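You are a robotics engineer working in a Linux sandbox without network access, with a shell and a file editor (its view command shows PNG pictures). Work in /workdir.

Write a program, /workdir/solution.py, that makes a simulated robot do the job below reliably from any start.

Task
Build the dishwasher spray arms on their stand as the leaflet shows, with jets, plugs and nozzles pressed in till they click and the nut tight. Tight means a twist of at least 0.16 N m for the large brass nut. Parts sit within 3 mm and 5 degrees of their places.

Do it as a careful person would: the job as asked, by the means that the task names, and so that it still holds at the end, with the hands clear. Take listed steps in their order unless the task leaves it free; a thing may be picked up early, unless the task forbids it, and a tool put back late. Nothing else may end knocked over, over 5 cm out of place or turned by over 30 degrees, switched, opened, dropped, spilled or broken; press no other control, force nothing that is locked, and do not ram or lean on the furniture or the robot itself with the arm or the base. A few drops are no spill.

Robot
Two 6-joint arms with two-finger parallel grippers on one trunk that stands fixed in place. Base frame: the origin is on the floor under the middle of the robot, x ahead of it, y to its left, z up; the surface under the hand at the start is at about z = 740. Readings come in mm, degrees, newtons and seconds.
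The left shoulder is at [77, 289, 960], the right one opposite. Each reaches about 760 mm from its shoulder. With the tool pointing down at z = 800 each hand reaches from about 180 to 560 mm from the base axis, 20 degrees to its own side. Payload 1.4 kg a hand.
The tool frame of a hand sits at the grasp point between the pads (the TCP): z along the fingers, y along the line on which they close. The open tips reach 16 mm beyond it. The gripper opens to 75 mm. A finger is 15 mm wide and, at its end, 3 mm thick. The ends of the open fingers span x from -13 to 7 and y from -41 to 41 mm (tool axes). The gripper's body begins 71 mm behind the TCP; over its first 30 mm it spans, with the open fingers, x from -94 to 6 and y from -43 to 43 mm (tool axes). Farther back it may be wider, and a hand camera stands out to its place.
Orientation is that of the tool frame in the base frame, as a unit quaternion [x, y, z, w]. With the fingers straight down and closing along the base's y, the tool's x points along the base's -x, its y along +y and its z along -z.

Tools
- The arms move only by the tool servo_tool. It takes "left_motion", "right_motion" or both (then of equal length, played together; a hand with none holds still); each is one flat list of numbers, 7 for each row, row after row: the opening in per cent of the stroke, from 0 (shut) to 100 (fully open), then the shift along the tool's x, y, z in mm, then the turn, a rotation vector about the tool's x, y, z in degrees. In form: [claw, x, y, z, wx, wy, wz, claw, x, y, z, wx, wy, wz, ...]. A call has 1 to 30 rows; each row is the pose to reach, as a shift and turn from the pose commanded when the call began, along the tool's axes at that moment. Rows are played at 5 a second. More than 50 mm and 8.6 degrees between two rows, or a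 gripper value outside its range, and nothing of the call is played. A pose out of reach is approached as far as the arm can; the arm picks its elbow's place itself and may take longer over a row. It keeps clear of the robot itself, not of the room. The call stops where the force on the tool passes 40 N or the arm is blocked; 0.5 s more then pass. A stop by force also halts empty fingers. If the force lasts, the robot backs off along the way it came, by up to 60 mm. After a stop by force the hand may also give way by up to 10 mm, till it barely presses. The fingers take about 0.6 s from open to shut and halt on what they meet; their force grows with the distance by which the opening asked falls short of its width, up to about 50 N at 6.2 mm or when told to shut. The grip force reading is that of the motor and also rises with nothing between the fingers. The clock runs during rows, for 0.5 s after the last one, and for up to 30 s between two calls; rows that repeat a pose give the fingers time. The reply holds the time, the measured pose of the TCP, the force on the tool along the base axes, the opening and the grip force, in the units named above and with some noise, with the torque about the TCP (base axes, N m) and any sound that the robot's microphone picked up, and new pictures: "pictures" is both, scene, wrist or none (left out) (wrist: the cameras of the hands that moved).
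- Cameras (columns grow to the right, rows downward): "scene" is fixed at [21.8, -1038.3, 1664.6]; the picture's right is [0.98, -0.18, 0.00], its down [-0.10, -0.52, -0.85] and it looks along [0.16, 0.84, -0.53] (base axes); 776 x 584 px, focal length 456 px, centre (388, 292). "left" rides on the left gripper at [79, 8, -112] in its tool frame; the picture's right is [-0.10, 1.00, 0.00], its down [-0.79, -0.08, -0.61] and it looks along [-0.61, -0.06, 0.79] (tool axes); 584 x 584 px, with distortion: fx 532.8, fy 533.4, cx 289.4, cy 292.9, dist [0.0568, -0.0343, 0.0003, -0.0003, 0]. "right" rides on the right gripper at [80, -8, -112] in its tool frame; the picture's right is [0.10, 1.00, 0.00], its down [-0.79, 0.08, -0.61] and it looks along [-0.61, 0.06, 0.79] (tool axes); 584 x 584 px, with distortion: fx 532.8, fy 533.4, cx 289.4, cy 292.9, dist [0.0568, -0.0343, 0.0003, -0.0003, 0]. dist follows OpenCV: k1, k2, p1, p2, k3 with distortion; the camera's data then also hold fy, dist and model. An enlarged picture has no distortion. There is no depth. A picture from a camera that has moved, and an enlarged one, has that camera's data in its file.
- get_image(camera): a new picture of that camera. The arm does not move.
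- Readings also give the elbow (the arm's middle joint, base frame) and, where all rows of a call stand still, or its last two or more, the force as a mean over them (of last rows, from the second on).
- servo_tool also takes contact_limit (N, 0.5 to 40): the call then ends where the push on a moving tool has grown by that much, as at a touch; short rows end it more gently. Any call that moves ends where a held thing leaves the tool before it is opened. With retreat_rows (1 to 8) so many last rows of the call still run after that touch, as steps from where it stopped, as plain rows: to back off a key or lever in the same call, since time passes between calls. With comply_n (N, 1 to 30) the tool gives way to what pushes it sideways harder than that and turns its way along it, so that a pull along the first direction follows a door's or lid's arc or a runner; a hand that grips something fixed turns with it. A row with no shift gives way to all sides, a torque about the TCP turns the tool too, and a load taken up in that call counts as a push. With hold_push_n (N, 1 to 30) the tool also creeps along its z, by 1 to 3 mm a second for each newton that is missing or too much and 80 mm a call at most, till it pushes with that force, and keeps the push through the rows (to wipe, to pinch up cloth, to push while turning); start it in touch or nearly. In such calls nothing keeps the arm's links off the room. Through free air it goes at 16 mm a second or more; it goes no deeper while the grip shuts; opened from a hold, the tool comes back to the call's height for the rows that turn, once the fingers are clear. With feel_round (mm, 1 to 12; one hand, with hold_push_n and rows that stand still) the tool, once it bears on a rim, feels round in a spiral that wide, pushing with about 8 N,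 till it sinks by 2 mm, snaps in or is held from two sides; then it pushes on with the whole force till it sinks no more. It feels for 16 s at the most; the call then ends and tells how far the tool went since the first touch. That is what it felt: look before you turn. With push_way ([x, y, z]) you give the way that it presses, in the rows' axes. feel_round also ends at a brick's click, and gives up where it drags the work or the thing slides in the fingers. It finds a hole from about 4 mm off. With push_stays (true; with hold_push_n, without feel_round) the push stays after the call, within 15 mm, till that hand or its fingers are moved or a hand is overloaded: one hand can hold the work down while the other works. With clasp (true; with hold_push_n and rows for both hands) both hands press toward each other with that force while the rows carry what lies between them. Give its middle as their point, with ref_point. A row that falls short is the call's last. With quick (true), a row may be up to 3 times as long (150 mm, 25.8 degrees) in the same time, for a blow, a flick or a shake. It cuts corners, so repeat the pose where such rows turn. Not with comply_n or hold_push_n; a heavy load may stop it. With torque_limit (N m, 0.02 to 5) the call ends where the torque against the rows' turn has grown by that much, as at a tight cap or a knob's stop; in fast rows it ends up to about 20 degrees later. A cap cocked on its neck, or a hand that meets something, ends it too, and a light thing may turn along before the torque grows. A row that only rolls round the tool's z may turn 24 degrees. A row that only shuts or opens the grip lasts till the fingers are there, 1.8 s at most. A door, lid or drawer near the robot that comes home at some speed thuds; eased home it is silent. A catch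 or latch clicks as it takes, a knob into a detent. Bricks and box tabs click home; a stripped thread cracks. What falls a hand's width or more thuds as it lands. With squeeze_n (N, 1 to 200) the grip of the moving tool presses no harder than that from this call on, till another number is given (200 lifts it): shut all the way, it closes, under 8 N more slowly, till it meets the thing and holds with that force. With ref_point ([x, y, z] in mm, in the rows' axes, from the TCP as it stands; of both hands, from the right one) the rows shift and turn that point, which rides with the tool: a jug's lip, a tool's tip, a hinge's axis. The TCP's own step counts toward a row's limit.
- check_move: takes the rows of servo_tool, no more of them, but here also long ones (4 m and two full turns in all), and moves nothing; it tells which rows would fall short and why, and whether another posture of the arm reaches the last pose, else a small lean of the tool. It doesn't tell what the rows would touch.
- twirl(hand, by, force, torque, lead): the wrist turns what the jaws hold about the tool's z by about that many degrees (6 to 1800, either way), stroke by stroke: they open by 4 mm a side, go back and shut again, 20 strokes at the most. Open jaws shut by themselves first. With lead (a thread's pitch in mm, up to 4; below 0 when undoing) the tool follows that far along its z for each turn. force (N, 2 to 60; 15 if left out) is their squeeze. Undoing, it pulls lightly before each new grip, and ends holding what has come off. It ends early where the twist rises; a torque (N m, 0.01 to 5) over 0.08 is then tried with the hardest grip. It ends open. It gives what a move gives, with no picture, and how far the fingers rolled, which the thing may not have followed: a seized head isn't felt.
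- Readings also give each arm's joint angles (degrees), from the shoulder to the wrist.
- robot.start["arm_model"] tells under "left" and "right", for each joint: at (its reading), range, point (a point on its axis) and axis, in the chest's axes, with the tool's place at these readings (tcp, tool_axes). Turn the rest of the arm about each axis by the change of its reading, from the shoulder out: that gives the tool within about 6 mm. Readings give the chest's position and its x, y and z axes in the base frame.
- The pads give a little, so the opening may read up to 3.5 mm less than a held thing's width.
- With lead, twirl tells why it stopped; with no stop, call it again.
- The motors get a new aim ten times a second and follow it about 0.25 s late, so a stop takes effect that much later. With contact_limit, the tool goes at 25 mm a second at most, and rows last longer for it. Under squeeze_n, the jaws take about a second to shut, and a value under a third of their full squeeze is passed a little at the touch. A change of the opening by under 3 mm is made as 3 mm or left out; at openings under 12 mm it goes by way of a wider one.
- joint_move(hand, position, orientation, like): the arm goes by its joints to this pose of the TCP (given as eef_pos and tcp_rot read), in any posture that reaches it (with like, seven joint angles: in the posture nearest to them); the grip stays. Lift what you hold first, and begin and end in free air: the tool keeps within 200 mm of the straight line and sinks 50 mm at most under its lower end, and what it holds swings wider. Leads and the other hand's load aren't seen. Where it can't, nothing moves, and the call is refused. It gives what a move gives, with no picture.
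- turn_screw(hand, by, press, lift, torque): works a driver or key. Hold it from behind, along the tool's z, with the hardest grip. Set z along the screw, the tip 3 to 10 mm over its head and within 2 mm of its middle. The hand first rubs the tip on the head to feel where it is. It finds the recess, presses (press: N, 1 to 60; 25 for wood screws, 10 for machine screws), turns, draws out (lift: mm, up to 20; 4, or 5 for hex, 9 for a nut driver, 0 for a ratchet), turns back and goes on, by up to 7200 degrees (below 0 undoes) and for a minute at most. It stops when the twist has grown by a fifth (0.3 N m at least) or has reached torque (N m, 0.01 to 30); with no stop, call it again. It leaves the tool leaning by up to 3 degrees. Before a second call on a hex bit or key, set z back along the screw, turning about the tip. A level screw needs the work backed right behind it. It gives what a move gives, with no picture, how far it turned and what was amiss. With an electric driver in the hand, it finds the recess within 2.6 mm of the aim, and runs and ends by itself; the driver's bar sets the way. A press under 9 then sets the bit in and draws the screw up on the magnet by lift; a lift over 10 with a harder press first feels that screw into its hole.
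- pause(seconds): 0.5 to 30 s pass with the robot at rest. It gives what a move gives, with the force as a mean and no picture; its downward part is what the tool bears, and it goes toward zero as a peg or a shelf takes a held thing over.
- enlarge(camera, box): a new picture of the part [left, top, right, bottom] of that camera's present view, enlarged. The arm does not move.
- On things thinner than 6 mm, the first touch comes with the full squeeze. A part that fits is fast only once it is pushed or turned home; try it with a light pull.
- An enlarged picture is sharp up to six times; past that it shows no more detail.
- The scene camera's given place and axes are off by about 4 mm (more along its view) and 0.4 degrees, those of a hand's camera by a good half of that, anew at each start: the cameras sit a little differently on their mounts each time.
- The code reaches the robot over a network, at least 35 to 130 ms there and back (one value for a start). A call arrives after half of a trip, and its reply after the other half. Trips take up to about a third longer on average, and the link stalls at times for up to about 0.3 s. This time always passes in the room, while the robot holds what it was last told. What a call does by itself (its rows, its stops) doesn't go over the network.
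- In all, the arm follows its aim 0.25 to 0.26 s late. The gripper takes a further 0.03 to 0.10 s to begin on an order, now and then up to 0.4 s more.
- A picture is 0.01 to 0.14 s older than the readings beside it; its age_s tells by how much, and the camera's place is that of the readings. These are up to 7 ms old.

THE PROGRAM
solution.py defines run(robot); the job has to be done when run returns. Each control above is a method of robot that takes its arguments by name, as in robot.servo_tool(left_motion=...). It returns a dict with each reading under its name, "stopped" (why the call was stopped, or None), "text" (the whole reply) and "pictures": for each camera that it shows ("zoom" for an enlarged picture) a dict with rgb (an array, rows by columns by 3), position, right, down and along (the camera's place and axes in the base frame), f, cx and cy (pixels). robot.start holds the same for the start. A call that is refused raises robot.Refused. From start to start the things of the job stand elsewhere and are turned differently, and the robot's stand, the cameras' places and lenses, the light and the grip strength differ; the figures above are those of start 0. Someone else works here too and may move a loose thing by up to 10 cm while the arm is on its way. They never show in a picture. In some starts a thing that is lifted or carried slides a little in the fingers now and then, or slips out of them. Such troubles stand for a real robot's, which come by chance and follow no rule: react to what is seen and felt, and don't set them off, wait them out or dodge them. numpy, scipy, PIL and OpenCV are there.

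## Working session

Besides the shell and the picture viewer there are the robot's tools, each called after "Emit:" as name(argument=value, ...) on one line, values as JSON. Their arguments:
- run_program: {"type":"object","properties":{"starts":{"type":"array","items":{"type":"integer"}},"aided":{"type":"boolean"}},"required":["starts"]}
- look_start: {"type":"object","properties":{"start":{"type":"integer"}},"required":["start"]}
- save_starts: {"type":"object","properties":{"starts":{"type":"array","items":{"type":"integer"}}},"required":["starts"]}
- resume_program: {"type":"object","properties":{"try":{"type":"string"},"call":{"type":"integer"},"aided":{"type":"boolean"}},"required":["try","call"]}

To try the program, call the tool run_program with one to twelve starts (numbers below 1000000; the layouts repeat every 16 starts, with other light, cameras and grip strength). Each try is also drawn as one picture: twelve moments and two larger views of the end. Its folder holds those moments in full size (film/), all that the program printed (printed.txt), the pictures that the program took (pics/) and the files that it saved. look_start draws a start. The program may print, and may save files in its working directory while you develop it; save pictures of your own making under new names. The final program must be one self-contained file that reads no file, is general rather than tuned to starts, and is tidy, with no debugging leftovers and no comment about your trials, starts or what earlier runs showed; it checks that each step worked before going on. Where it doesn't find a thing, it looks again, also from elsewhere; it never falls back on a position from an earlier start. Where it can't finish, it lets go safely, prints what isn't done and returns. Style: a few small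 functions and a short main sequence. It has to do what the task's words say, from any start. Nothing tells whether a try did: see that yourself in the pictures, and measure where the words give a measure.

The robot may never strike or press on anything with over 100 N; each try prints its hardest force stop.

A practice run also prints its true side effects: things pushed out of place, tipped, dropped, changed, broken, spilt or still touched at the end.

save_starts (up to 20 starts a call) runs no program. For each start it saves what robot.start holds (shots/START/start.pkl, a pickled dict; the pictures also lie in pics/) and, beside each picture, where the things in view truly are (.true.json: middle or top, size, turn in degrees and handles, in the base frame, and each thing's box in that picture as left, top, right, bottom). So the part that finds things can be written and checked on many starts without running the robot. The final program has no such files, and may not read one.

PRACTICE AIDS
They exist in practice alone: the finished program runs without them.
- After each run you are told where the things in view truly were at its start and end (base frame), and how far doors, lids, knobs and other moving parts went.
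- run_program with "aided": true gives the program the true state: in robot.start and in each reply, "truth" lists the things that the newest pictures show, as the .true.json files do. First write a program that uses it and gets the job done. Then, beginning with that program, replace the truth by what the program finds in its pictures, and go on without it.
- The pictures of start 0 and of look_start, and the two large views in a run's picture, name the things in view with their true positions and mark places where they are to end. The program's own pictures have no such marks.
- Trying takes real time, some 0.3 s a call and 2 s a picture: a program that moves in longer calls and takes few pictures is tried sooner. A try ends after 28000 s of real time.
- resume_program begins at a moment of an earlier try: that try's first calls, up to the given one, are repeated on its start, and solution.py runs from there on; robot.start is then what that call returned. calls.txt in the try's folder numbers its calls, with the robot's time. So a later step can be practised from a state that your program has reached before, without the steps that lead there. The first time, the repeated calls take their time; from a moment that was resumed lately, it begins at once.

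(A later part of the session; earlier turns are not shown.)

```bash
cd /workdir; cat src/d_world.py src/e_find.py src/f_bench.py
```

```text
# ---------------------------------------------------------------- keeping clear of things

class Thing:
    def __init__(self, shape, T):
        self.shape, self.T = shape, T
        self.view, self.badly_held = None, False

    @property
    def place(self):
        return self.T[:3, 3]

    def top_at(self, points):
        """The height of the thing's top over these points; zero beside it."""
        heights, local = np.zeros(len(points)), carry(inverse(self.T), points)
        for to_solid, half, rounding in self.shape.solids:
            inside = norm(np.maximum(abs(carry(to_solid, local)) - half, 0)[:, :2]) <= rounding
            heights = np.maximum(heights, inside * (self.place[2] - to_solid[2, 3] + half[2]))
        return heights

    def balls(self):
        """Balls (x, y, z, radius) that stand for the thing while it is carried."""
        radius = (self.shape.top - self.shape.bottom) / 2
        if self.shape.is_arm:
            return np.array([(x, 0, 0, radius + 4) for x in np.arange(-1, 1.01, 0.125) * self.shape.radius])
        return np.array([(0, 0, self.shape.bottom + radius, max(radius, self.shape.radius))])


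FINGER_BALLS = np.array([(x, thick / 2, z, thick / 2) for z, thick, count in (
    (14.5, 3, 3), (9, 4, 4), (3, 5, 4), (-5, 7, 5), (-15, 10, 5), (-28, 16, 5), (-43, 22, 4), (-58, 28, 4))
    for x in np.linspace(z - 20.5 + thick * 0.7, 7 - thick / 2, count)])
BODY_BALLS = np.array([(x, y, -83, 16) for x in (-82, -57, -32, -7) for y in (-31, -10, 10, 31)]
                      + [(x, y, -122, 32) for x in (-70, -20) for y in (-22, 22)] + [(-44, 0, -166, 45), (35, 0, -125, 24)])
WAYS_OUT = unit([way for way in itertools.product((-1, 0, 1), (-1, 0, 1), (0, 1)) if any(way)])


def held_balls(load):
    balls = load.balls()
    return np.column_stack([carry(load.T, balls[:, :3]), balls[:, 3]])


def hand_balls(hand, gap, load=None):
    balls = [(FINGER_BALLS + (0, gap / 2, 0, 0)) * (1, side, 1, 1) for side in (-1, 1)]
    balls += [BODY_BALLS, [(84, 8 * hand.side, -118, 26)]]
    return np.vstack(balls + ([held_balls(load)] if load else []))


class Room:
    """The distances between a hand and some things, the table among them."""

    def __init__(self, things, hand, gap=None, load=None):
        self.hand, self.balls = hand, hand_balls(hand, hand.gap if gap is None else gap, load)
        solids = [(to_solid @ inverse(thing.T), *rest) for thing in things for to_solid, *rest in thing.shape.solids]
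        self.poses, self.halves, self.roundings = (np.array(column) for column in zip(*solids))
        self.spans = norm(self.halves) + self.roundings

    def gaps(self, q):
        frames = links(self.hand.base, q)
        elbow, wrist = frames[2][:3, 3], frames[3][:3, 3]
        points = np.vstack([carry(frames[6], self.balls[:, :3]), wrist, 0.7 * wrist + 0.3 * elbow, 0.4 * wrist + 0.6 * elbow])
        middle = carry(frames[6], (0, 0, -60))
        near = norm(self.poses[:, :3, :3] @ middle + self.poses[:, :3, 3]) < self.spans + 260
        poses = self.poses[near]
        local = abs(poses[:, :3, :3] @ points.T + poses[:, :3, 3:]) - self.halves[near, :, None]
        side = np.hypot(*np.maximum(local[:, :2], 0).transpose(1, 0, 2)) - self.roundings[near, None]
        distance = np.hypot(np.maximum(side, 0), np.maximum(local[:, 2], 0)) + np.minimum(np.maximum(side, local[:, 2]), 0)
        return (distance - np.r_[self.balls[:, 3], 45, 45, 45]).min(1)

    def clearance(self, *path):
        return min(self.gaps(q).min() for q in path)

    def cost(self, T, heights=(0, 18, 45), least=0.0):
        """How awkward it is for the tool to come straight down to this pose."""
        path = []
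        for height in heights:
            path.append(self.hand.solve(up(T, height), 3 * DEG))
            if path[-1] is None:
                return np.inf
        crowding = 0
        for q in path:
            gaps = self.gaps(q)
            if gaps.min() < least:
                return np.inf
            crowding = max(crowding, np.sum(np.exp(-gaps / 2)))
        return crowding + max(self.hand.strain(q) for q in path)

    def escape(self, q, margin):
        """A path on which the hand gets clear of what is near it."""
        path = [q]
        while len(path) < 12 and self.clearance(path[-1]) < margin:
            steps = [(way[2], self.hand.solve(pose(way * 10) @ self.hand.pose(path[-1]), -2 * DEG)) for way in WAYS_OUT]
            steps = [(-min(self.clearance(q), margin + 4) - 2 * rise, q) for rise, q in steps if q is not None]
            if not steps:
                break
            path.append(min(steps, key=cheapest)[1])
        return path

    def route(self, start, goal, margin=14):
        """A path between two postures that goes up as far as it must."""
        hand, leaving, coming = self.hand, self.escape(start, margin + 3), self.escape(goal, margin + 3)[::-1]
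        start, goal = leaving[-1], coming[0]
        margin = min(margin, self.clearance(start, goal) - 1.5)

        def clear(a, b):
            tools = [hand.pose(q) for q in (a, b)]
            count = int(max(norm(tools[0][:3, 3] - tools[1][:3, 3]) / 18, abs(a - b).max() / (5 * DEG))) + 1
            return all(self.clearance(q) > margin for q in np.linspace(a, b, count + 1)[1:])

        def raised(q):
            T, back = hand.pose(q), -heading(q[0])
            lifts = [hand.solve(pose(UP * up + back * out) @ T)
                     for up, out in ((30, 0), (60, 0), (50, 40), (100, 30), (100, 90), (150, 90), (60, 140), (190, 170))]
            lifts += [q - np.eye(6)[1] * angle * DEG for angle in (10, 25)]
            return [q] + [lift for lift in lifts if lift is not None and clear(q, lift)]

        pairs = [(start, goal)] if clear(start, goal) else itertools.product(raised(start), raised(goal))
        for a, b in sorted(pairs, key=lambda pair: abs(np.diff([start, *pair, goal], axis=0)).max(1).sum()):
            if clear(a, b):
                rising = [] if a is start else hand.sweep(a, start, 25)[:-2]
                across = hand.sweep(goal, a) if b is goal else hand.sweep(b, a)[:-2] + hand.sweep(goal, b, 25)
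                return leaving[1:] + rising + across + coming[1:]
        raise Trouble(f"the {hand.name} arm finds no clear way")


def slab(name, T, x, y, low, high):
    return Thing(Shape(name, None, [block(x, y, low, high)]), T)


# ---------------------------------------------------------------- finding things

def patches(mask):
    """The middle (pixels), the area and the longer side of each connected patch of a mask."""
    _, _, stats, middles = cv2.connectedComponentsWithStats(np.uint8(mask))
    return middles[1:], stats[1:, 4], stats[1:, 2:4].max(1, initial=0)


def holes_seen(view):
    grey = view.smooth.mean(2)
    middles, areas, sides = patches((grey < 0.62 * cv2.morphologyEx(grey, cv2.MORPH_CLOSE, np.ones((27, 27)))) * view.free)
    return middles[(areas > 12) & (sides < 26) & (areas > 0.3 * sides ** 2)]


def circles_seen(view, radii, height, least):
    """The places on a level plane around which edges run at all of these radii, with their clearness."""
    steps = np.arange(-260.0, 260)
    spots = np.dstack([*np.meshgrid(steps, steps), np.zeros((520, 520))]) + view.on_plane(view.centre - (0, 60), height)
    pixels = view.pixels(spots)
    image, free = sample(view.smooth, pixels), cv2.erode(sample(view.free, pixels, cv2.INTER_NEAREST), np.ones((7, 7)))
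    slope = cv2.Sobel(image, -1, 1, 0) + 1j * cv2.Sobel(image, -1, 0, 1)
    edges = np.sum(slope ** 2, 2) / (np.sum(abs(slope) ** 2, 2) + 500) * free
    answers = []
    for radius in radii:
        offsets = np.arange(-int(radius) - 3, int(radius) + 4)
        offsets = offsets + 1j * offsets[:, None]
        band = np.exp(-(abs(offsets) - radius) ** 2)
        kernel = band / band.sum() * np.exp(2j * np.angle(offsets))
        answers.append(sum(cv2.filter2D(np.float32(part(edges)), -1, np.float32(part(kernel))) for part in (np.real, np.imag)))
    clearness = np.min(answers, axis=0)
    peaks = (clearness > least) & (clearness == cv2.dilate(clearness, np.ones((25, 25))))
    return list(zip(clearness[peaks], spots[peaks]))


def matches(clouds, pattern, yaws):
    """Level poses at which a pattern of points best covers some clouds of points on the table."""
    corner, score = np.array([-80, -900]), 0
    for cloud in clouds:
        counts = np.histogram2d(*((cloud[:, :2] - corner) / 2.5).T, (450, 720), ((-0.5, 449.5), (-0.5, 719.5)))[0]
        score += cv2.dilate(np.float32(counts > 0), np.ones((3, 3)))
    score, found = cv2.GaussianBlur(np.sqrt(score), (0, 0), 1), []
    for yaw in yaws:
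        total = sum(score[i:i + 290, j:j + 560] for i, j in np.rint(carry(turn(2, yaw), pattern)[:, :2] / 2.5 + 80).astype(int))
        cell = np.unravel_index(total.argmax(), total.shape)
        found.append((-total.max(), pose(flat(corner + 2.5 * np.add(cell, 80))) @ turn(2, yaw)))
    found.sort(key=cheapest)
    best = []
    for total, T in found:
        if total < 0.75 * found[0][0] and all(norm((T - S)[:3, 3]) > 15 or T[:3, 0] @ S[:3, 0] < 0.9 for S in best):
            best.append(T)
    return best[:4]


def guesses(views, shape, height, unclaimed):
    """Level poses that a large thing may have, and the points of it that a picture should show."""
    if shape is STAND:
        found = [found for view in views for found in circles_seen(view, [76.5], height + 13, 0.12)]
        found = [spot for _, spot in sorted(found, key=cheapest, reverse=True) if unclaimed(spot[None])]
        return [pose(flat(spot)) for spot in found[:4]], circle(70, 14)
    pattern = np.array([loop.mean(0) for loop, _, kind in shape.rims if kind == "hole" and norm(loop[0] - loop.mean(0)) < 8])
    clouds = [view.on_plane(holes_seen(view), height + pattern[0, 2]) for view in views]
    if shape.colour:
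        green = [view.on_plane(np.argwhere(colour_mask(view, shape.colour))[::7, ::-1], height + 4) for view in views]
        green = np.vstack(green + [np.zeros((1, 3))])
        clouds = [cloud[norm(cloud[:, None] - green[::len(green) // 3000 + 1]).min(1) < 12] for cloud in clouds]
    yaws = np.arange(0, 180 if shape.is_arm else 360, 1.5) * DEG
    return matches([cloud[unclaimed(cloud)] for cloud in clouds], pattern, yaws), pattern


def find_fixture(views, shape, height, unclaimed):
    """The pose of a large thing whose origin lies about at this height, and how well it fits."""
    poses, pattern = guesses(views, shape, height, unclaimed)
    fits = []
    for T in poses:
        T = pose(UP * height) @ T
        best = sorted(views, key=lambda view: -view.shows(carry(T, pattern)).sum() * view.scale(T[:3, 3]))[:3]
        best = [view for view in best if view.shows(carry(T, pattern)).mean() > 0.3]
        for roll in (0, 28, -28) if shape is RINSE_ARM else (0,):
            start = T @ pose((0, roll / 14, -abs(roll) / 6)) @ turn(0, roll * DEG)
            prior = near(start, (8, 8, 1.5 if shape.is_arm else 0.1), (12, 1, 3) if shape is RINSE_ARM else (0.1, 0.1, 3), T[:3, :3])
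            fits.append(fit(best, shape, start, prior, (5, 2.5, 1.5)) if best else (T, 0))
    return max(fits, key=best_fit, default=(None, 0))


def parts_seen(view):
    """The places of what looks like a small part in a picture, each with the shapes that it may have."""
    found = [([RING], spot - UP * 5) for _, spot in circles_seen(view, [18, 8.5], TABLE + 14, 0.33)
             if np.percentile(sample(view.smooth, view.pixels(spot + circle(13, 0))).min(1), 12) > 105]
    for colour, most, shapes in (("red", 1000, [PLUG]), ("blue", 600, [JET]), ("warm", 1700, [NOZZLE, SPACER, NUT])):
        mask = cv2.morphologyEx(np.uint8(colour_mask(view, colour)), cv2.MORPH_CLOSE, np.ones((5, 5)))
        for middle, area, side in zip(*patches(mask)):
            spot = view.on_plane(middle, TABLE + 13)
            if 80 < area / view.scale(spot) ** 2 < most and side / view.scale(spot) < 62:
                found.append((shapes, spot))
    return [(shapes, spot) for shapes, spot in found[::-1]
            if 200 < spot[0] < 760 and abs(spot[1]) < 640 and view.shows(spot + circle(13, 0)).mean() > 0.85]


# ---------------------------------------------------------------- looking about

LARGE = {STAND: 0, RINSE_ARM: 22, WASH_ARM: 25, JET_BOARD: 0, NOZZLE_BOARD: 0}      # heights over the table
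LOOKOUTS = [np.array([x, y * side, TABLE]) for side in (-1, 1)
            for x, y in ((560, 70), (340, 70), (340, 270), (380, 450), (560, 440), (580, 270))]


class Bench:
    """The two hands and what is known of the things on the table."""

    def __init__(self, robot):
        self.hands = [Hand(robot, name) for name in ("left", "right")]
        self.table = slab("table", pose((600, 0, TABLE)), 900, 900, -40, 0)
        self.leaflet = self.stand = self.home = None        # home: where the stand was found
        self.things = [self.table]
        self.built = []             # the things that are on the spindle
        self.last_seen = {}         # for each shape, where one went missing

    def loose(self, *shapes):
        return [thing for thing in self.things if thing.shape in shapes and thing not in self.built]

    def holder(self):
        return next((hand for hand in self.hands if hand.load), None)

    def arms(self):
        return self.built[1:4:2]

    def forget(self, thing):
        self.things.remove(thing)
        self.last_seen[thing.shape] = flat(thing.place) + UP * TABLE

    def floor(self, points):
        """The height of what a small part would lie on at these points."""
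        under = [self.table] + self.loose(STAND, JET_BOARD, NOZZLE_BOARD, REST)
        return np.max([thing.top_at(points) for thing in under], axis=0)

    def room(self, hand, *skip, gap=None):
        return Room([thing for thing in self.things if thing not in skip], hand, gap, hand.load)

    def park(self, hand):
        q = np.array([45 * hand.side, -14, 32, 62, 0, 0]) * DEG
        if abs(q - hand.q).max() > 5 * DEG:
            hand.follow(self.room(hand).route(hand.q, q))

    def travel(self, hand, q, gap=None):
        """Moves one hand to a posture, with the other one out of its way; sets its opening where there is room."""
        if q is None:
            raise Trouble(f"the {hand.name} arm cannot reach that far")
        self.park(self.hands[hand.side > 0])
        if gap not in (None, hand.gap):
            for _ in range(3):
                if min(self.room(hand, gap=passing).clearance(hand.q) for passing in np.linspace(hand.gap, gap, 4)) < 6:
                    hand.withdraw()
            hand.gap = gap
        hand.follow(self.room(hand).route(hand.q, q))

    def sight(self, point, distance, aside):
        """A picture from above a point, with the hand turned by about `aside` from straight ahead."""
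        ways = []
        for hand in self.hands:
            spot, gap = carry(hand.mount @ turn(0, 0.27 if hand.load else 0.2), UP * distance), hand.gap if hand.load else STROKE
            bias = 2 * (hand.side * point[1] < 0) + (0 if not hand.load else 20 if hand.load.shape.is_arm else -2.5)
            for azimuth, lean in itertools.product(np.arange(-90, 91, 22.5) * DEG, np.arange(-35, 46, 10) * DEG):
                q = hand.solve(placed(leaning(bearing(point - hand.base) + azimuth, lean), spot, point), 4 * DEG)
                if q is not None:
                    ways.append((bias + hand.strain(q) + lean + 0.4 * abs(azimuth - aside * hand.side), hand, q, gap))
        for _, hand, q, gap in sorted(ways, key=cheapest):
            if self.room(hand, gap=gap).clearance(q) > 15:
                self.travel(hand, q, gap)
                return hand.picture()
        raise Trouble("no place was found to look from")

    def unclaimed(self, points):
        """Which of these points lie neither behind the leaflet nor on the stand or a spray arm."""
        local = carry(inverse(self.leaflet.T), points)
        free = (local[:, 2] < -10) | (abs(local[:, 1]) > 260)
        for thing in self.loose(WASH_ARM, RINSE_ARM):
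            free &= thing.top_at(points) == 0
        return free

    def hide_known(self, view, margin):
        for thing in self.loose(*PARTS, WASH_ARM, RINSE_ARM) + self.built:
            if view.scale(thing.place) < 40:
                view.hide(thing.shape, thing.T, margin)

    def scan(self, point, aside):
        """Looks down on a point from high up, and notes the small parts that are not yet known."""
        view = self.sight(point, 370, aside)
        keep(view, 'sweep')  #D
        for shapes, spot in parts_seen(view):
            self.hide_known(view, 3)
            if view.shows(spot[None])[0] and self.unclaimed(spot[None])[0]:
                self.identify(view.hand, shapes, spot)
        view.unmask()
        return view

    def identify(self, hand, shapes, spot):
        """Takes a close look at a spot, and notes the parts of these shapes that lie there."""
        view = hand.close_up(spot + circle(37, 0))
        for _ in range(1 if RING in shapes else 3):
            self.hide_known(view, 1.2)
            T, score, shape = max(((*recognise(view, shape, spot), shape) for shape in shapes), key=best_fit)
            if score: note('identify', shape.name, T[:3, 3], T[:3, 2], score); show(view, (shape, T), text='%s %.2f' % (shape.name[-6:], score))  #D
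            if score < (0.42 if shape.colour else 0.34):
                return
            part = Thing(shape, T @ turn(0, np.pi) if shape in (RING, SPACER) and T[2, 2] < 0 else T)
            part.view = view
            self.things.append(part)

    def anchor(self):
        """Puts the parts that were just seen where their pictures show them on the table or a board."""
        for part in self.loose(*PARTS):
            view, part.view = part.view, None
            if view is None:
                continue
            ray, floor = part.place - view.eye, self.floor(part.place[None])[0]
            drop = floor - carry(part.T, part.shape.cloud)[:, 2].min()
            if abs(drop) > 19 or not self.unclaimed(part.place[None])[0]:
                self.things.remove(part)
            part.T = pose(ray / ray[2] * drop * (abs(drop) < 5)) @ part.T
            for board in self.loose(JET_BOARD, NOZZLE_BOARD):
                T, score = fit([view], board.shape, board.T, near(board.T, (0.5, 0.5, 0.01), (0.003,) * 3), (3.5, 2, 1))
                if score > 0.3:
                    part.T = board.T @ inverse(T) @ part.T
                    note('anchor', part.shape.name, part.place, drop, (board.T - T)[:3, 3], score)  #D

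    def locate(self, shape, views):
        """Notes a large thing if these pictures show it."""
        T, score = find_fixture(views, shape, TABLE + LARGE[shape], self.unclaimed)
        note('locate', shape.name, None if T is None else T[:3, 3], score)  #D
        if score > 0.25:
            self.things.append(Thing(shape, T))

    def survey(self):
        """Finds the things of the job."""
        unknown, views = slab("not yet seen", self.table.T, 900, 900, 0, 155), []
        self.things = [self.table, self.leaflet, unknown]
        for aside in (1.3, -1.3, 0):
            views += [self.scan(point, aside) for point in LOOKOUTS]
            for shape in LARGE:
                if not self.loose(shape):
                    self.locate(shape, views)
            if all(self.loose(shape) for shape in LARGE):
                break
        self.things.remove(unknown)
        for shape in (STAND, WASH_ARM, RINSE_ARM):
            if not self.loose(shape):
                raise Trouble(f"the {shape.name} was not found")
        self.stand, steel, green = (self.loose(shape)[0] for shape in (STAND, WASH_ARM, RINSE_ARM))
        self.home = self.stand.place.copy()
        self.things.append(Thing(REST, steel.T @ pose((0, 30 * np.sign(carry(inverse(steel.T), green.place)[1]), -25))))
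        self.anchor()

    def search(self, shape):
        """The loose things of this shape; if none is known, looks about till one is found."""
        places, views = [(point, aside) for aside in (-1.3, 0, 1.3) for point in LOOKOUTS], []
        if shape in self.last_seen:
            lost = self.last_seen[shape]
            places[:12] = sorted(places[:12], key=lambda place: norm(place[0] - lost))
            places[:0] = [(lost, 1.0), (lost, -1.0)]
        elif shape.colour in ("blue", "red"):
            places[:12] = places[11::-1]
        for point, aside in places:
            if self.loose(shape):
                break
            try:
                views.append(self.scan(point, aside))
            except Trouble:
                continue
            if shape in LARGE:
                self.locate(shape, views[-3:])
            self.anchor()
        if not self.loose(shape):
            raise Trouble(f"no {shape.name} was found")
        return self.loose(shape)


def leaflet_postures(hand, target):
    """Postures, high over the table, that show the leaflet with every joint at many angles."""
    postures = []
    for x, y, z, roll in ((300, 60, 1120, 0), (330, 260, 1100, 75), (420, 160, 1030, -40), (330, -20, 1020, -80),
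                          (430, 10, 1120, 45), (360, 330, 1000, 0), (260, 160, 1060, 100), (400, 230, 1150, -90)):
        eye = np.array([x, y * hand.side, z])
        level = frame(eye, target - eye, np.cross(UP, target - eye))
        rolled = (hand.solve(level @ turn(2, roll * hand.side * share * DEG) @ turn(0, -0.17) @ inverse(hand.mount), 2 * DEG)
                  for share in (1, 0.8, 0.6, 0.3))
        postures += [q for q in rolled if q is not None and hand.pose(q)[2, 3] > 915][:1]
    return sorted(postures, key=lambda q: q[5])


def find_leaflet(bench):
    """Looks at the leaflet from many sides, which also calibrates the arms and their cameras."""
    views = []
    for y in (110, -120, 300):
        for hand in bench.hands:
            bench.park(bench.hands[hand.side > 0])
            for q in leaflet_postures(hand, np.array([760, y, 860])):
                hand.follow(hand.sweep(q))
                views.append(hand.picture())
        if found := calibrate(bench.hands, views):
            (_, normal), spots = found
            bench.leaflet = slab("leaflet", frame(np.median(spots, 0), normal, UP), 190, 260, -3, 20)
            bench.things.append(bench.leaflet)
            return
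    raise Trouble("the leaflet was not found")
```

```bash
cd /workdir; cat src/g_plan.py src/h_handle.py src/w_main.py src/z_dev.py src/x2.py
```

```text
# ---------------------------------------------------------------- choosing how to hold things

PINCH = np.array([2.0, 0.0, 11.5])      # where the fingertips hold small things
Goal = collections.namedtuple("Goal", "T leans azimuths heights")
Grasp = collections.namedtuple("Grasp", "cost hand held gap")


def holding(shape, lean):
    """A thing's pose in the tool's frame, when the fingers lean like this against its axis."""
    if shape in PUSH_FITS and abs(lean) < 65 * DEG:
        return inverse(placed(leaning(0, lean), np.array([-1.2, 0, 14.3]), UP * -1))
    depth = PINCH if shape.top < 7.9 else np.array([0, 0, 6])
    return inverse(placed(leaning(0, lean), depth, UP * max(shape.top - 6, 0) / 2 * (abs(lean) < 40 * DEG)))


def squared(shape, held):
    """A pose in the tool's frame as the jaws leave it: in the middle, and square to the pads."""
    if abs(held[1, 2]) > 0.7:
        way = np.array([0, np.sign(held[1, 2]), 0])
        return frame(held[:3, 3] * (1, 0, 1) - way * (shape.top + shape.bottom) / 2, way, held[:3, 0])
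    return frame(held[:3, 3] * (1, 0, 1), held[:3, 2] * (1, 0, 1), held[:3, 0])


def width_held(shape, held):
    return shape.top - shape.bottom if abs(held[1, 2]) > 0.7 else shape.width


def tool_poses(thing, lean, wide):
    """The tool poses that take a thing with this lean against its axis, or end to end if lean is None."""
    shape, T = thing.shape, thing.T
    if wide and abs(T[2, 2]) < 0.2:
        skewed = [Thing(shape, pose(thing.place) @ turn(2, skew * DEG) @ pose(axes=T[:3, :3])) for skew in (0, -20, 20)]
        return [tool for other in skewed for tool in tool_poses(other, lean, False)]
    if lean is None:
        middle = carry(T, UP * (shape.top + shape.bottom) / 2)
        return [placed(leaning(bearing(T[:3, 2]) + side * np.pi / 2, lean * DEG), PINCH, middle)
                for side in (-1, 1) for lean in (0, 20, 38) if abs(T[2, 2]) < 0.2]
    if shape.is_arm:
        roll = np.arcsin(T[2, 1])
        turns = [turn(0, -roll * share) @ turn(2, spin) for spin in (0, np.pi) for share in ((0, 0.4) if abs(roll) > 0.15 else (1,))]
    elif abs(T[2, 2]) > 0.9:
        turns = [turn(2, spin * DEG) for spin in range(0, 360, 15)]
    else:
        turns = [turn(2, bearing(T[2, :3]) + spin * DEG) for spin in (0, 180, 14, -14, 166, 194)]
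    poses = [T @ spin @ inverse(holding(shape, lean)) for spin in turns]
    return [tool for tool in poses if tool[2, 2] < -0.55]


class Planner:
    """Weighs the ways to take one thing and to bring it to its goal."""

    def __init__(self, bench, shape, goal):
        self.bench, self.shape, self.goal = bench, shape, goal
        self.onward = {(hand, lean): cost for hand in bench.hands for lean, extra in goal.leans.items()
                       if (cost := extra + self.setting(hand, holding(shape, lean * DEG))[0]) < np.inf}

    def setting(self, hand, held):
        """The best tool pose that holds the thing upright at the goal, after its cost."""
        room = Room(self.bench.things, hand, self.shape.width + (4 if self.shape in PUSH_FITS else 10))
        if self.shape.is_arm:
            room.balls = np.vstack([room.balls, [ball for ball in held_balls(Thing(self.shape, held)) if norm(ball[:3]) > 50]])
        tools = [self.goal.T @ upright(held, 0, azimuth) for azimuth in self.goal.azimuths]
        return min(((room.cost(tool, self.goal.heights), tool) for tool in tools), key=cheapest)

    def grasps(self, thing, options, least=0.0):
        """For each (hand, lean) that can take the thing as it lies, the best grasp."""
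        found, rooms = {}, {}
        for hand, lean in options:
            final = lean is not None and self.shape in PUSH_FITS and abs(lean) < 65
            for tool, (spare, extra) in itertools.product(tool_poses(thing, lean and lean * DEG, least < 0), ((11, 0), (5, 0.5))):
                gap = width_held(self.shape, inverse(tool) @ thing.T) + spare
                if hand.solve(tool, 3 * DEG) is None:
                    continue
                if (hand, gap) not in rooms:
                    rooms[hand, gap] = Room([other for other in self.bench.things if other is not self.subject], hand, gap)
                for rise in (0,) if final else (0, 1.5, 3):
                    cost = rooms[hand, gap].cost(up(tool, rise), least=least) + extra + 0.2 * rise + 2 * tool[2, 1] ** 2
                    if cost < found.get((hand, lean), (np.inf,))[0]:
                        found[hand, lean] = Grasp(cost, hand, inverse(up(tool, rise)) @ thing.T, gap)
                    if cost < 2:
                        break
        return found

    def direct(self, thing, subject=None):
        """The best grasp that takes the thing straight to the goal; its cost is that of the whole way."""
        self.subject = subject or thing
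        ways = [grasp._replace(cost=grasp.cost + self.onward[option]) for option, grasp in self.grasps(thing, self.onward).items()]
        return min(ways, key=cheapest, default=Grasp(np.inf, None, None, 0))

    def detour(self, thing, grasps=None):
        """The best way to lay the thing down elsewhere first: (cost, grasp, the tool's pose there)."""
        self.subject = thing
        options = list(itertools.product(self.bench.hands, [*range(-135, 136, 15), None]))
        grasps = grasps or (self.grasps(thing, options) or self.grasps(thing, options, -2.5)).values()
        others = [other for other in self.bench.things if other is not thing]
        spots, known, ways = clear_spots(self.bench, others), {}, [(np.inf, None, None)]
        for grasp in sorted(grasps, key=cheapest):
            room, held = Room(others, grasp.hand, grasp.gap), squared(self.shape, grasp.held)
            tried = [way for way in ways[1:] if way[1].hand is grasp.hand]
            if len({id(way[1]) for way in tried}) >= 3 or grasp.cost > min(ways, key=cheapest)[0]:
                continue
            for (index, spot), azimuth in itertools.product(enumerate(spots), range(0, 360, 20)):
                tool, resting = laid_down(self.shape, held, spot, azimuth * DEG)
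                cost = np.inf if tool is None else grasp.cost + room.cost(tool)
                if cost < np.inf:
                    key = index, round(bearing(resting[:3, 2]) / (10 * DEG)) * (resting[2, 2] < 0.5), round(resting[2, 2])
                    if key not in known:
                        known[key] = min(self.direct(Thing(self.shape, resting), thing).cost, 9 + abs(spot[1]) / 200)
                    ways.append((cost + known[key], grasp, tool))
        return min(ways, key=cheapest)


def upright(held, place, azimuth):
    """The tool pose that holds a thing upright at a place, with the fingers in the plane of this azimuth."""
    return pose(place) @ turn(2, azimuth - bearing(inverse(held)[:3, 1]) + np.pi / 2) @ inverse(held)


def laid_down(shape, held, spot, azimuth):
    """The tool pose that lays a held part down on a spot, and the pose that the part comes to rest in."""
    slope = np.arctan2(*(leaning(0, 0) @ held)[[0, 2], 2])
    if abs(held[1, 2]) > 0.7:
        leans = [10 * DEG]
    elif shape in PUSH_FITS:
        leans = [slope - np.sign(slope) * tilt * DEG for tilt in (90, 105)]
    else:
        leans = [slope] + [half_turn(slope)] * (shape is not NUT) + [slope - np.sign(slope) * np.pi / 2] * int(held[2, 2] > 0)
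    lean = next((lean for lean in leans if -33 * DEG < lean < 47 * DEG), min(leans, key=abs))
    if abs(lean) > 50 * DEG:
        return None, None
    axes = leaning(azimuth, lean)
    part = pose(spot, (axes @ held)[:3, :3])
    axis = part[:3, 2]
    resting = pose(spot) if abs(axis[2]) > 0.9 else frame(spot, flat(axis), UP)
    part, resting = (up(T, spot[2] - carry(T, shape.cloud)[:, 2].min()) for T in (part, resting))
    return up(part, 1.2) @ inverse(held), resting


def clear_spots(bench, things):
    """Some level places, well inside the table and apart from each other, where a part can be laid down."""
    corners = np.vstack([carry(thing.T, thing.shape.bodies[0]) for thing in bench.loose(STAND, JET_BOARD, NOZZLE_BOARD, REST)])
    hull = cv2.convexHull(np.float32(corners[:, :2]))
    grid = np.array([(x, y, 0.0) for x in range(240, 700, 12) for y in range(-520, 560, 12)
                     if cv2.pointPolygonTest(hull, (x, y), True) > 24])
    grid[:, 2] = bench.floor(grid)
    room = np.zeros(len(grid))
    for radius in (20, 27, 35, 45):
        level = np.all([abs(bench.floor(grid + step) - grid[:, 2]) < 1 for step in circle(radius, 0, count=20)], axis=0)
        room += level * (room == (radius > 20) * room.max())
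    for thing in things:
        if thing.shape in PARTS or thing.shape.is_arm or thing.shape is STAND:
            near = [norm((grid - point)[:, :2]) for point in carry(thing.T, thing.shape.cloud[::4])]
            line = carry(thing.T, np.outer(np.linspace(-1, 1, 21), (thing.shape.radius, 0, 0)))
            room[np.min(near + [norm((grid - point)[:, :2]) - 12 for point in line], axis=0) < 30] = 0
    spots = []
    for index in np.argsort(abs(grid[:, 1]) / 300 - room):
        if room[index] and all(norm(grid[index] - spot) > 75 for spot in spots):
            spots.append(grid[index])
    return spots[:14]


# ---------------------------------------------------------------- taking things and laying them down

def refit(bench, hand, thing):
    """Measures a loose thing from close by, and forgets it if it is no longer there."""
    shape = thing.shape
    view = hand.close_up(carry(thing.T, block(1, 1, -1, 1) * min(shape.radius * 1.1 + 12, 60)))
    T, score = seek(view, shape, thing.T, 9, near(thing.T, (3, 3, 2), (3, 3, 3)))
    if score < 0.5 and shape.is_arm:     # one end may have come off its rest
        starts = [thing.T @ turn(1, pitch * DEG) for pitch in (-3, 0, 3)]
        T, score = max((fit([view], shape, S, near(S, (4, 4, 3), (5, 5, 5)), (6, 4, 3, 2, 1, 0.6, 0.4)) for S in starts), key=best_fit)
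    elif score < 0.5:
        again, sure = recognise(view, shape, thing.place)
        if sure > max(score, 0.42) and between(again[:3, 2], thing.T[:3, 2]) < 15 * DEG and norm(again[:3, 3] - thing.place) < 9:
            T, score = frame(again[:3, 3], again[:3, 2], thing.T[:3, 0]), sure
    note('refit', shape.name, T[:3, 3], T[:3, 3] - thing.place, rotvec(T @ inverse(thing.T)) / DEG, score); show(view, (shape, T), text='refit %.2f' % score)  #D
    if score < 0.4:
        bench.forget(thing)
        raise Trouble(f"the {shape.name} is not where it was")
    thing.T = T


def refit_load(hand, view=None):
    """Measures how the held thing sits in the fingers, and gives the picture with the thing masked."""
    load = hand.load
    if abs(hand.opening + 1.5 - width_held(load.shape, load.T)) > 4.5:
        raise Trouble(f"the {load.shape.name} is not held properly")
    view = view or hand.close_up(carry(hand.pose() @ load.T, block(1, 1, -1, 1) * min(load.shape.radius * 1.2 + 8, 45)))
    view.free[:] = 1
    start, spreads = view.tool @ load.T, ((2, 0.8, 2), (1, 4, 1), view.tool[:3, :3])
    fits = [seek(view, load.shape, start, 5, near(start, *spreads))]
    for x, z, tilt in ((0, 0, 0), (0, 0, 15), (0, 0, -15), (0, 3, 0), (3, 0, 0), (-3, 0, 0), (0, 6, 0)):
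        if fits[-1][1] < 0.55:
            T = view.tool @ pose(load.place + (x, 0, z)) @ turn(1, tilt * DEG) @ pose(axes=load.T[:3, :3])
            fits.append(fit([view], load.shape, T, near(T, *spreads), (2.5, 1.5, 1, 0.6, 0.4, 0.3)))
    T, score = max(fits, key=best_fit)
    note('load', load.shape.name, carry(inverse(view.tool), T[:3, 3]), carry(inverse(view.tool), T[:3, 3]) - load.place, rotvec(inverse(view.tool) @ T @ inverse(load.T)) / DEG, score, len(fits), hand.opening); view.load = (load.shape, T)  #D
    if score < 0.3:
        show(view, view.load, text='bad load %.2f' % score)  #D
        raise Trouble(f"the {load.shape.name} is not held properly")
    load.T = inverse(view.tool) @ T
    view.unmask(0.6)
    return view


def pick(bench, thing, grasp):
    hand = grasp.hand
    bench.travel(hand, hand.solve(up(thing.T @ inverse(grasp.held), 45)), grasp.gap)
    refit(bench, hand, thing)
    tool = thing.T @ inverse(grasp.held)
    hand.glide(up(tool, 16))
    hand.settle(up(tool, 16), PINCH, 1.4, UP, 3, tries=4)
    hand.glide(up(tool, 1.5), pace=6)
    left = hand.settle(tool, PINCH, 1.0, tool[:3, 1], 2, tries=4)
    hand.grip(0, 200)
    note('gripped', hand.name, left, hand.opening, (hand.pose() - tool)[:3, 3])  #D
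    bench.forget(thing)
    hand.load, hand.taken = Thing(thing.shape, squared(thing.shape, inverse(hand.pose()) @ thing.T)), tool
    if abs(hand.opening + 1.5 - width_held(thing.shape, grasp.held)) > 4:
        hand.load = None
        hand.grip(grasp.gap)
    hand.slide(UP * 40)
    if not hand.load:
        raise Trouble(f"the fingers missed the {thing.shape.name}")
    v = refit_load(hand)
    show(v, v.load, text='load')  #D


def release(hand, spare=10):
    """Opens the fingers and draws them back. Gives the thing as it was let go."""
    thing = hand.load
    gap, thing.T, hand.load = width_held(thing.shape, thing.T) + spare, hand.pose() @ thing.T, None
    hand.grip(gap)
    hand.withdraw()
    return thing


def set_down(bench, hand, tool, spare=10):
    bench.travel(hand, hand.solve(up(tool, 40)))
    hand.glide(up(tool, 1), pace=7)
    hand.settle(tool, PINCH, 2.0, tries=2)
    return release(hand, spare)


def lay_down(bench, grasp, tool):
    """Lays the held part down where the planned grasp would have put it, and finds it again."""
    hand, shape = grasp.hand, grasp.hand.load.shape
    planned = tool @ squared(shape, grasp.held)
    lowest = carry(planned, shape.cloud)[:, 2].min()
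    tool = up(tool, max(lowest - carry(tool @ hand.load.T, shape.cloud)[:, 2].min(), -1))
    spot = bench.last_seen[shape] = set_down(bench, hand, tool, grasp.gap - width_held(shape, grasp.held)).place
    bench.identify(hand, [shape], spot)
    bench.anchor()


def fetch(bench, shape, goal):
    """Gets a thing into a hand so that it can be brought to the goal. Gives the hand and its pose there."""
    for _ in range(6):
        hand = bench.holder()
        things = [] if hand else bench.search(shape)
        planner = Planner(bench, shape, goal)
        if not planner.onward:
            raise Trouble(f"the place of the {shape.name} is out of reach")
        if hand:
            cost, tool = planner.setting(hand, hand.load.T)
            lean = np.arctan2(*-hand.load.T[[0, 2], 2]) / DEG
            note('setting', hand.name, cost, lean)  #D
            if cost < np.inf and min(goal.leans) - 14 < lean < max(goal.leans) + 14 and not hand.load.badly_held:
                return hand, tool
            _, grasp, tool = planner.detour(hand.load, [Grasp(0, hand, hand.load.T, width_held(shape, hand.load.T) + 8)])
        else:
            grasp, thing = min(((planner.direct(thing), thing) for thing in things), key=lambda way: way[0].cost)
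            tool, best = None, grasp.cost - 1.5
            note('direct', shape.name, thing.place, grasp.cost, grasp.hand and grasp.hand.name)  #D
            for other in sorted(things, key=lambda thing: norm(thing.place - goal.T[:3, 3])) * (shape in PARTS):
                if best > 3.5 + 6 * (tool is not None) and (way := planner.detour(other))[0] < best:
                    (best, grasp, tool), thing = way, other
                    note('detour', thing.place, best, grasp.cost, grasp.hand.name, tool[:3, 3])  #D
            if grasp.hand is None:
                for other in bench.loose(shape, *PARTS):    # look again at it and at what is in the way
                    if norm(other.place - thing.place) < 70:
                        bench.forget(other)
                raise Trouble(f"no way was found to take the {shape.name}")
            pick(bench, thing, grasp)
        if tool is not None:
            lay_down(bench, grasp, tool)
        elif hand:
            raise Trouble(f"no place was found for the {shape.name}")
    raise Trouble(f"the {shape.name} could not be turned the right way")


# ---------------------------------------------------------------- the job

def recover(bench):
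    """After a step that went wrong: gets the hands clear and brings what is known up to date."""
    for hand in bench.hands:
        if hand.load and hand.opening < 4:
            bench.last_seen[hand.load.shape], hand.load = flat(hand.where(PINCH)) + UP * TABLE, None
        if bench.room(hand).clearance(hand.q) < 10:
            with contextlib.suppress(Trouble):
                hand.slide(UP * 35)
    if bench.stand:
        with contextlib.suppress(Trouble):
            find_stand(bench)


def persist(bench, step, *arguments):
    """Does a step; tries it again, a few times, if it goes wrong."""
    for attempts_left in range(4, -1, -1):
        try:
            if attempts_left < 4:
                recover(bench)
            return step(bench, *arguments)
        except Trouble as trouble:
            print(f"Trouble: {trouble}.")
            note('TROUBLE', trouble); count_trouble()  #D
            if not attempts_left:
                raise


def clear_hands(bench):
    """Puts back what is still held, and takes the hands away."""
    for hand in bench.hands:
        if hand.load:
            set_down(bench, hand, hand.taken)
    for hand in bench.hands:
        bench.park(hand)


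STEPS = [("calibrating at the leaflet", find_leaflet), ("finding the parts", Bench.survey),
         ("drawing the stand within reach", draw_nearer),
         ("the lower ring", thread, RING), ("the wash arm", thread, WASH_ARM),
         *[(f"jet {n + 1}", press_in, JET) for n in range(6)], *[(f"plug {n + 1}", press_in, PLUG) for n in range(2)],
         ("the spacer", thread, SPACER), ("the rinse arm", thread, RINSE_ARM),
         *[(f"nozzle {n + 1}", press_in, NOZZLE) for n in range(4)], ("lining up the arms", line_up),
         ("the upper ring", thread, RING), ("the nut", set_nut), ("tightening the nut", tighten),
         ("lining up the arms again", line_up), ("clearing the hands", clear_hands)]
# ---------------------------------------------------------------- development only
import os, re, time, signal, pickle
np.set_printoptions(precision=2, suppress=True, linewidth=220)
LOG = []
_T0 = time.time()
_state = {}
def note(*a):
    with open('notes.txt', 'a') as f:
        print('[%d %.0fs]' % (len(LOG), time.time() - _T0), *[np.round(x, 2) if isinstance(x, (float, np.floating)) else x for x in a], file=f)
def startno():
    m = re.search(r'start(\d+)', os.getcwd()); return int(m.group(1)) if m else -1
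class Rec:
    def __init__(s, robot, limit):
        s.r = robot; s.start = robot.start; s.Refused = robot.Refused
        def boom(*a): raise KeyboardInterrupt('watchdog')
        signal.signal(signal.SIGALRM, boom); signal.alarm(limit)
    def __getattr__(s, n):
        def f(**k):
            o = getattr(s.r, n)(**k)
            LOG.append((n, k, {a: b for a, b in o.items() if a != 'pictures'}))
            if o.get('stopped'): note('STOP', o['stopped'])
            for line in o['text'].split('\n'):
                if n == 'servo_tool' and not re.match(r'stops so|time_s|left_|right_|chest|head pan|left joints|right joints', line): note('TEXT', line)
            return o
        return f
    def save(s):
        pickle.dump(LOG, open('log.pkl', 'wb'))
def keep(view, tag=''):
    os.makedirs('views', exist_ok=True)
    k = _state['n'] = _state.get('n', 0) + 1
    cv2.imwrite('views/%03d.png' % k, view.rgb[..., ::-1])
    pickle.dump(dict({a: b for a, b in view.__dict__.items() if a in ('opening', 'focal', 'centre', 'read', 'tool', 'camera', 'eye')}, tag=tag, name=view.hand.name, call=len(LOG)), open('views/%03d.pkl' % k, 'wb'))
    return view
def loadview(f):
    v = View.__new__(View); v.__dict__.update(pickle.load(open(f[:-4] + '.pkl', 'rb'))); v.rgb = cv2.imread(f[:-4] + '.png')[..., ::-1].copy()
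    v.smooth = cv2.GaussianBlur(np.float32(v.rgb), (0, 0), 0.8)
    v.free = np.ones(v.rgb.shape[:2], np.uint8)
    for part, side in itertools.product((FINGER, FINGER_ROOT, PALM), (-1, 1)):
        v.fill(v.free, carry(v.tool, (part + (0, v.opening / 2, 0)) * (1, side, 1)), 0)
    return v

def draw(v, shape, T, im=None, col=(255, 0, 255)):
    im = v.rgb.copy() if im is None else im
    p, n, k = edge_points(v, shape, T)
    for x in v.pixels(carry(T, p)):
        if abs(x).max() < 5000: cv2.circle(im, tuple(int(c * 8) for c in x), 10, col, -1, cv2.LINE_AA, 3)
    return im

def show(v, *pairs, text=''):
    im = v.rgb.copy()
    for sh, T in pairs: draw(v, sh, T, im)
    keep(v, [(sh.name, T) for sh, T in pairs])
    cv2.putText(im, '%d c%d %s' % (_state['n'], len(LOG) + _state.get('base', 0), text), (5, 22), 0, 0.7, (255, 0, 0), 2)
    cv2.imwrite('views/%03d.jpg' % _state['n'], im[..., ::-1])
def truth(key=''):
    for n, k, o in LOG[::-1]:
        if n in ('get_image', 'enlarge'):
            return [t for t in o.get('truth', []) if re.search(key, t['name']) and 'board' not in t['name'] and t['centre'][2] > 700]
def tr(key):
    note('TRUTH', *['%s %s y%d t%d;' % (t['name'].split()[-2][:4] + t['name'].split()[-1], [int(x) for x in t['centre']], t['yaw'], t['tilt']) for t in truth(key)])
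class _P(pickle.Pickler):
    def persistent_id(s, o):
        if isinstance(o, Rec) or type(o).__name__ == 'FakeRobot': return 'robot'
        if isinstance(o, Shape):
            for k, v in globals().items():
                if v is o: return k
        if isinstance(o, type) and globals().get(o.__name__) is o and o.__name__ != 'Rec': return o.__name__
def checkpoint(job, name):
    call = len(LOG) + _state.get('base', 0)
    with open('cp_%s.pkl' % name, 'wb') as f: _P(f).dump((job, call))
    note('CHECKPOINT', name, 'call', call)
def restore(robot, f):
    class U(pickle.Unpickler):
        def persistent_load(s, k): return robot if k == 'robot' else globals()[k]
    job, _state['base'] = U(open(f, 'rb')).load()
    return job
def count_trouble():
    _state['troubles'] = _state.get('troubles', 0) + 1
    if _state['troubles'] > TROUBLES: raise KeyboardInterrupt('too many troubles')
def run(robot):
    rb = Rec(robot, LIMIT)
    try:
        if RESUME:
            bench, first = restore(rb, RESUME)
            for hand in bench.hands:
                hand.take(rb.start)
        else:
            bench, first = Bench(rb), 0
        for index, (name, *step) in enumerate(STEPS):
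            if index < first or index >= LAST or index in SKIP: continue
            note('=====', index, name, 'cpu', int(time.process_time()))
            try:
                persist(bench, *step)
            except Trouble:
                if step[0] not in (press_in, line_up): raise
                note('GIVEN UP', name); persist(bench, clear_hands)
            checkpoint((bench, index + 1), '%02d' % (index + 1))
        note('DONE')
    except (Exception, KeyboardInterrupt) as e:
        import traceback; note('FAILED', traceback.format_exc()[-900:])
    signal.alarm(0)
    pickle.dump([(n, {a: b for a, b in k.items()}, {a: b for a, b in o.items() if a != 'text'}) for n, k, o in LOG], open('log.pkl', 'wb'))
```

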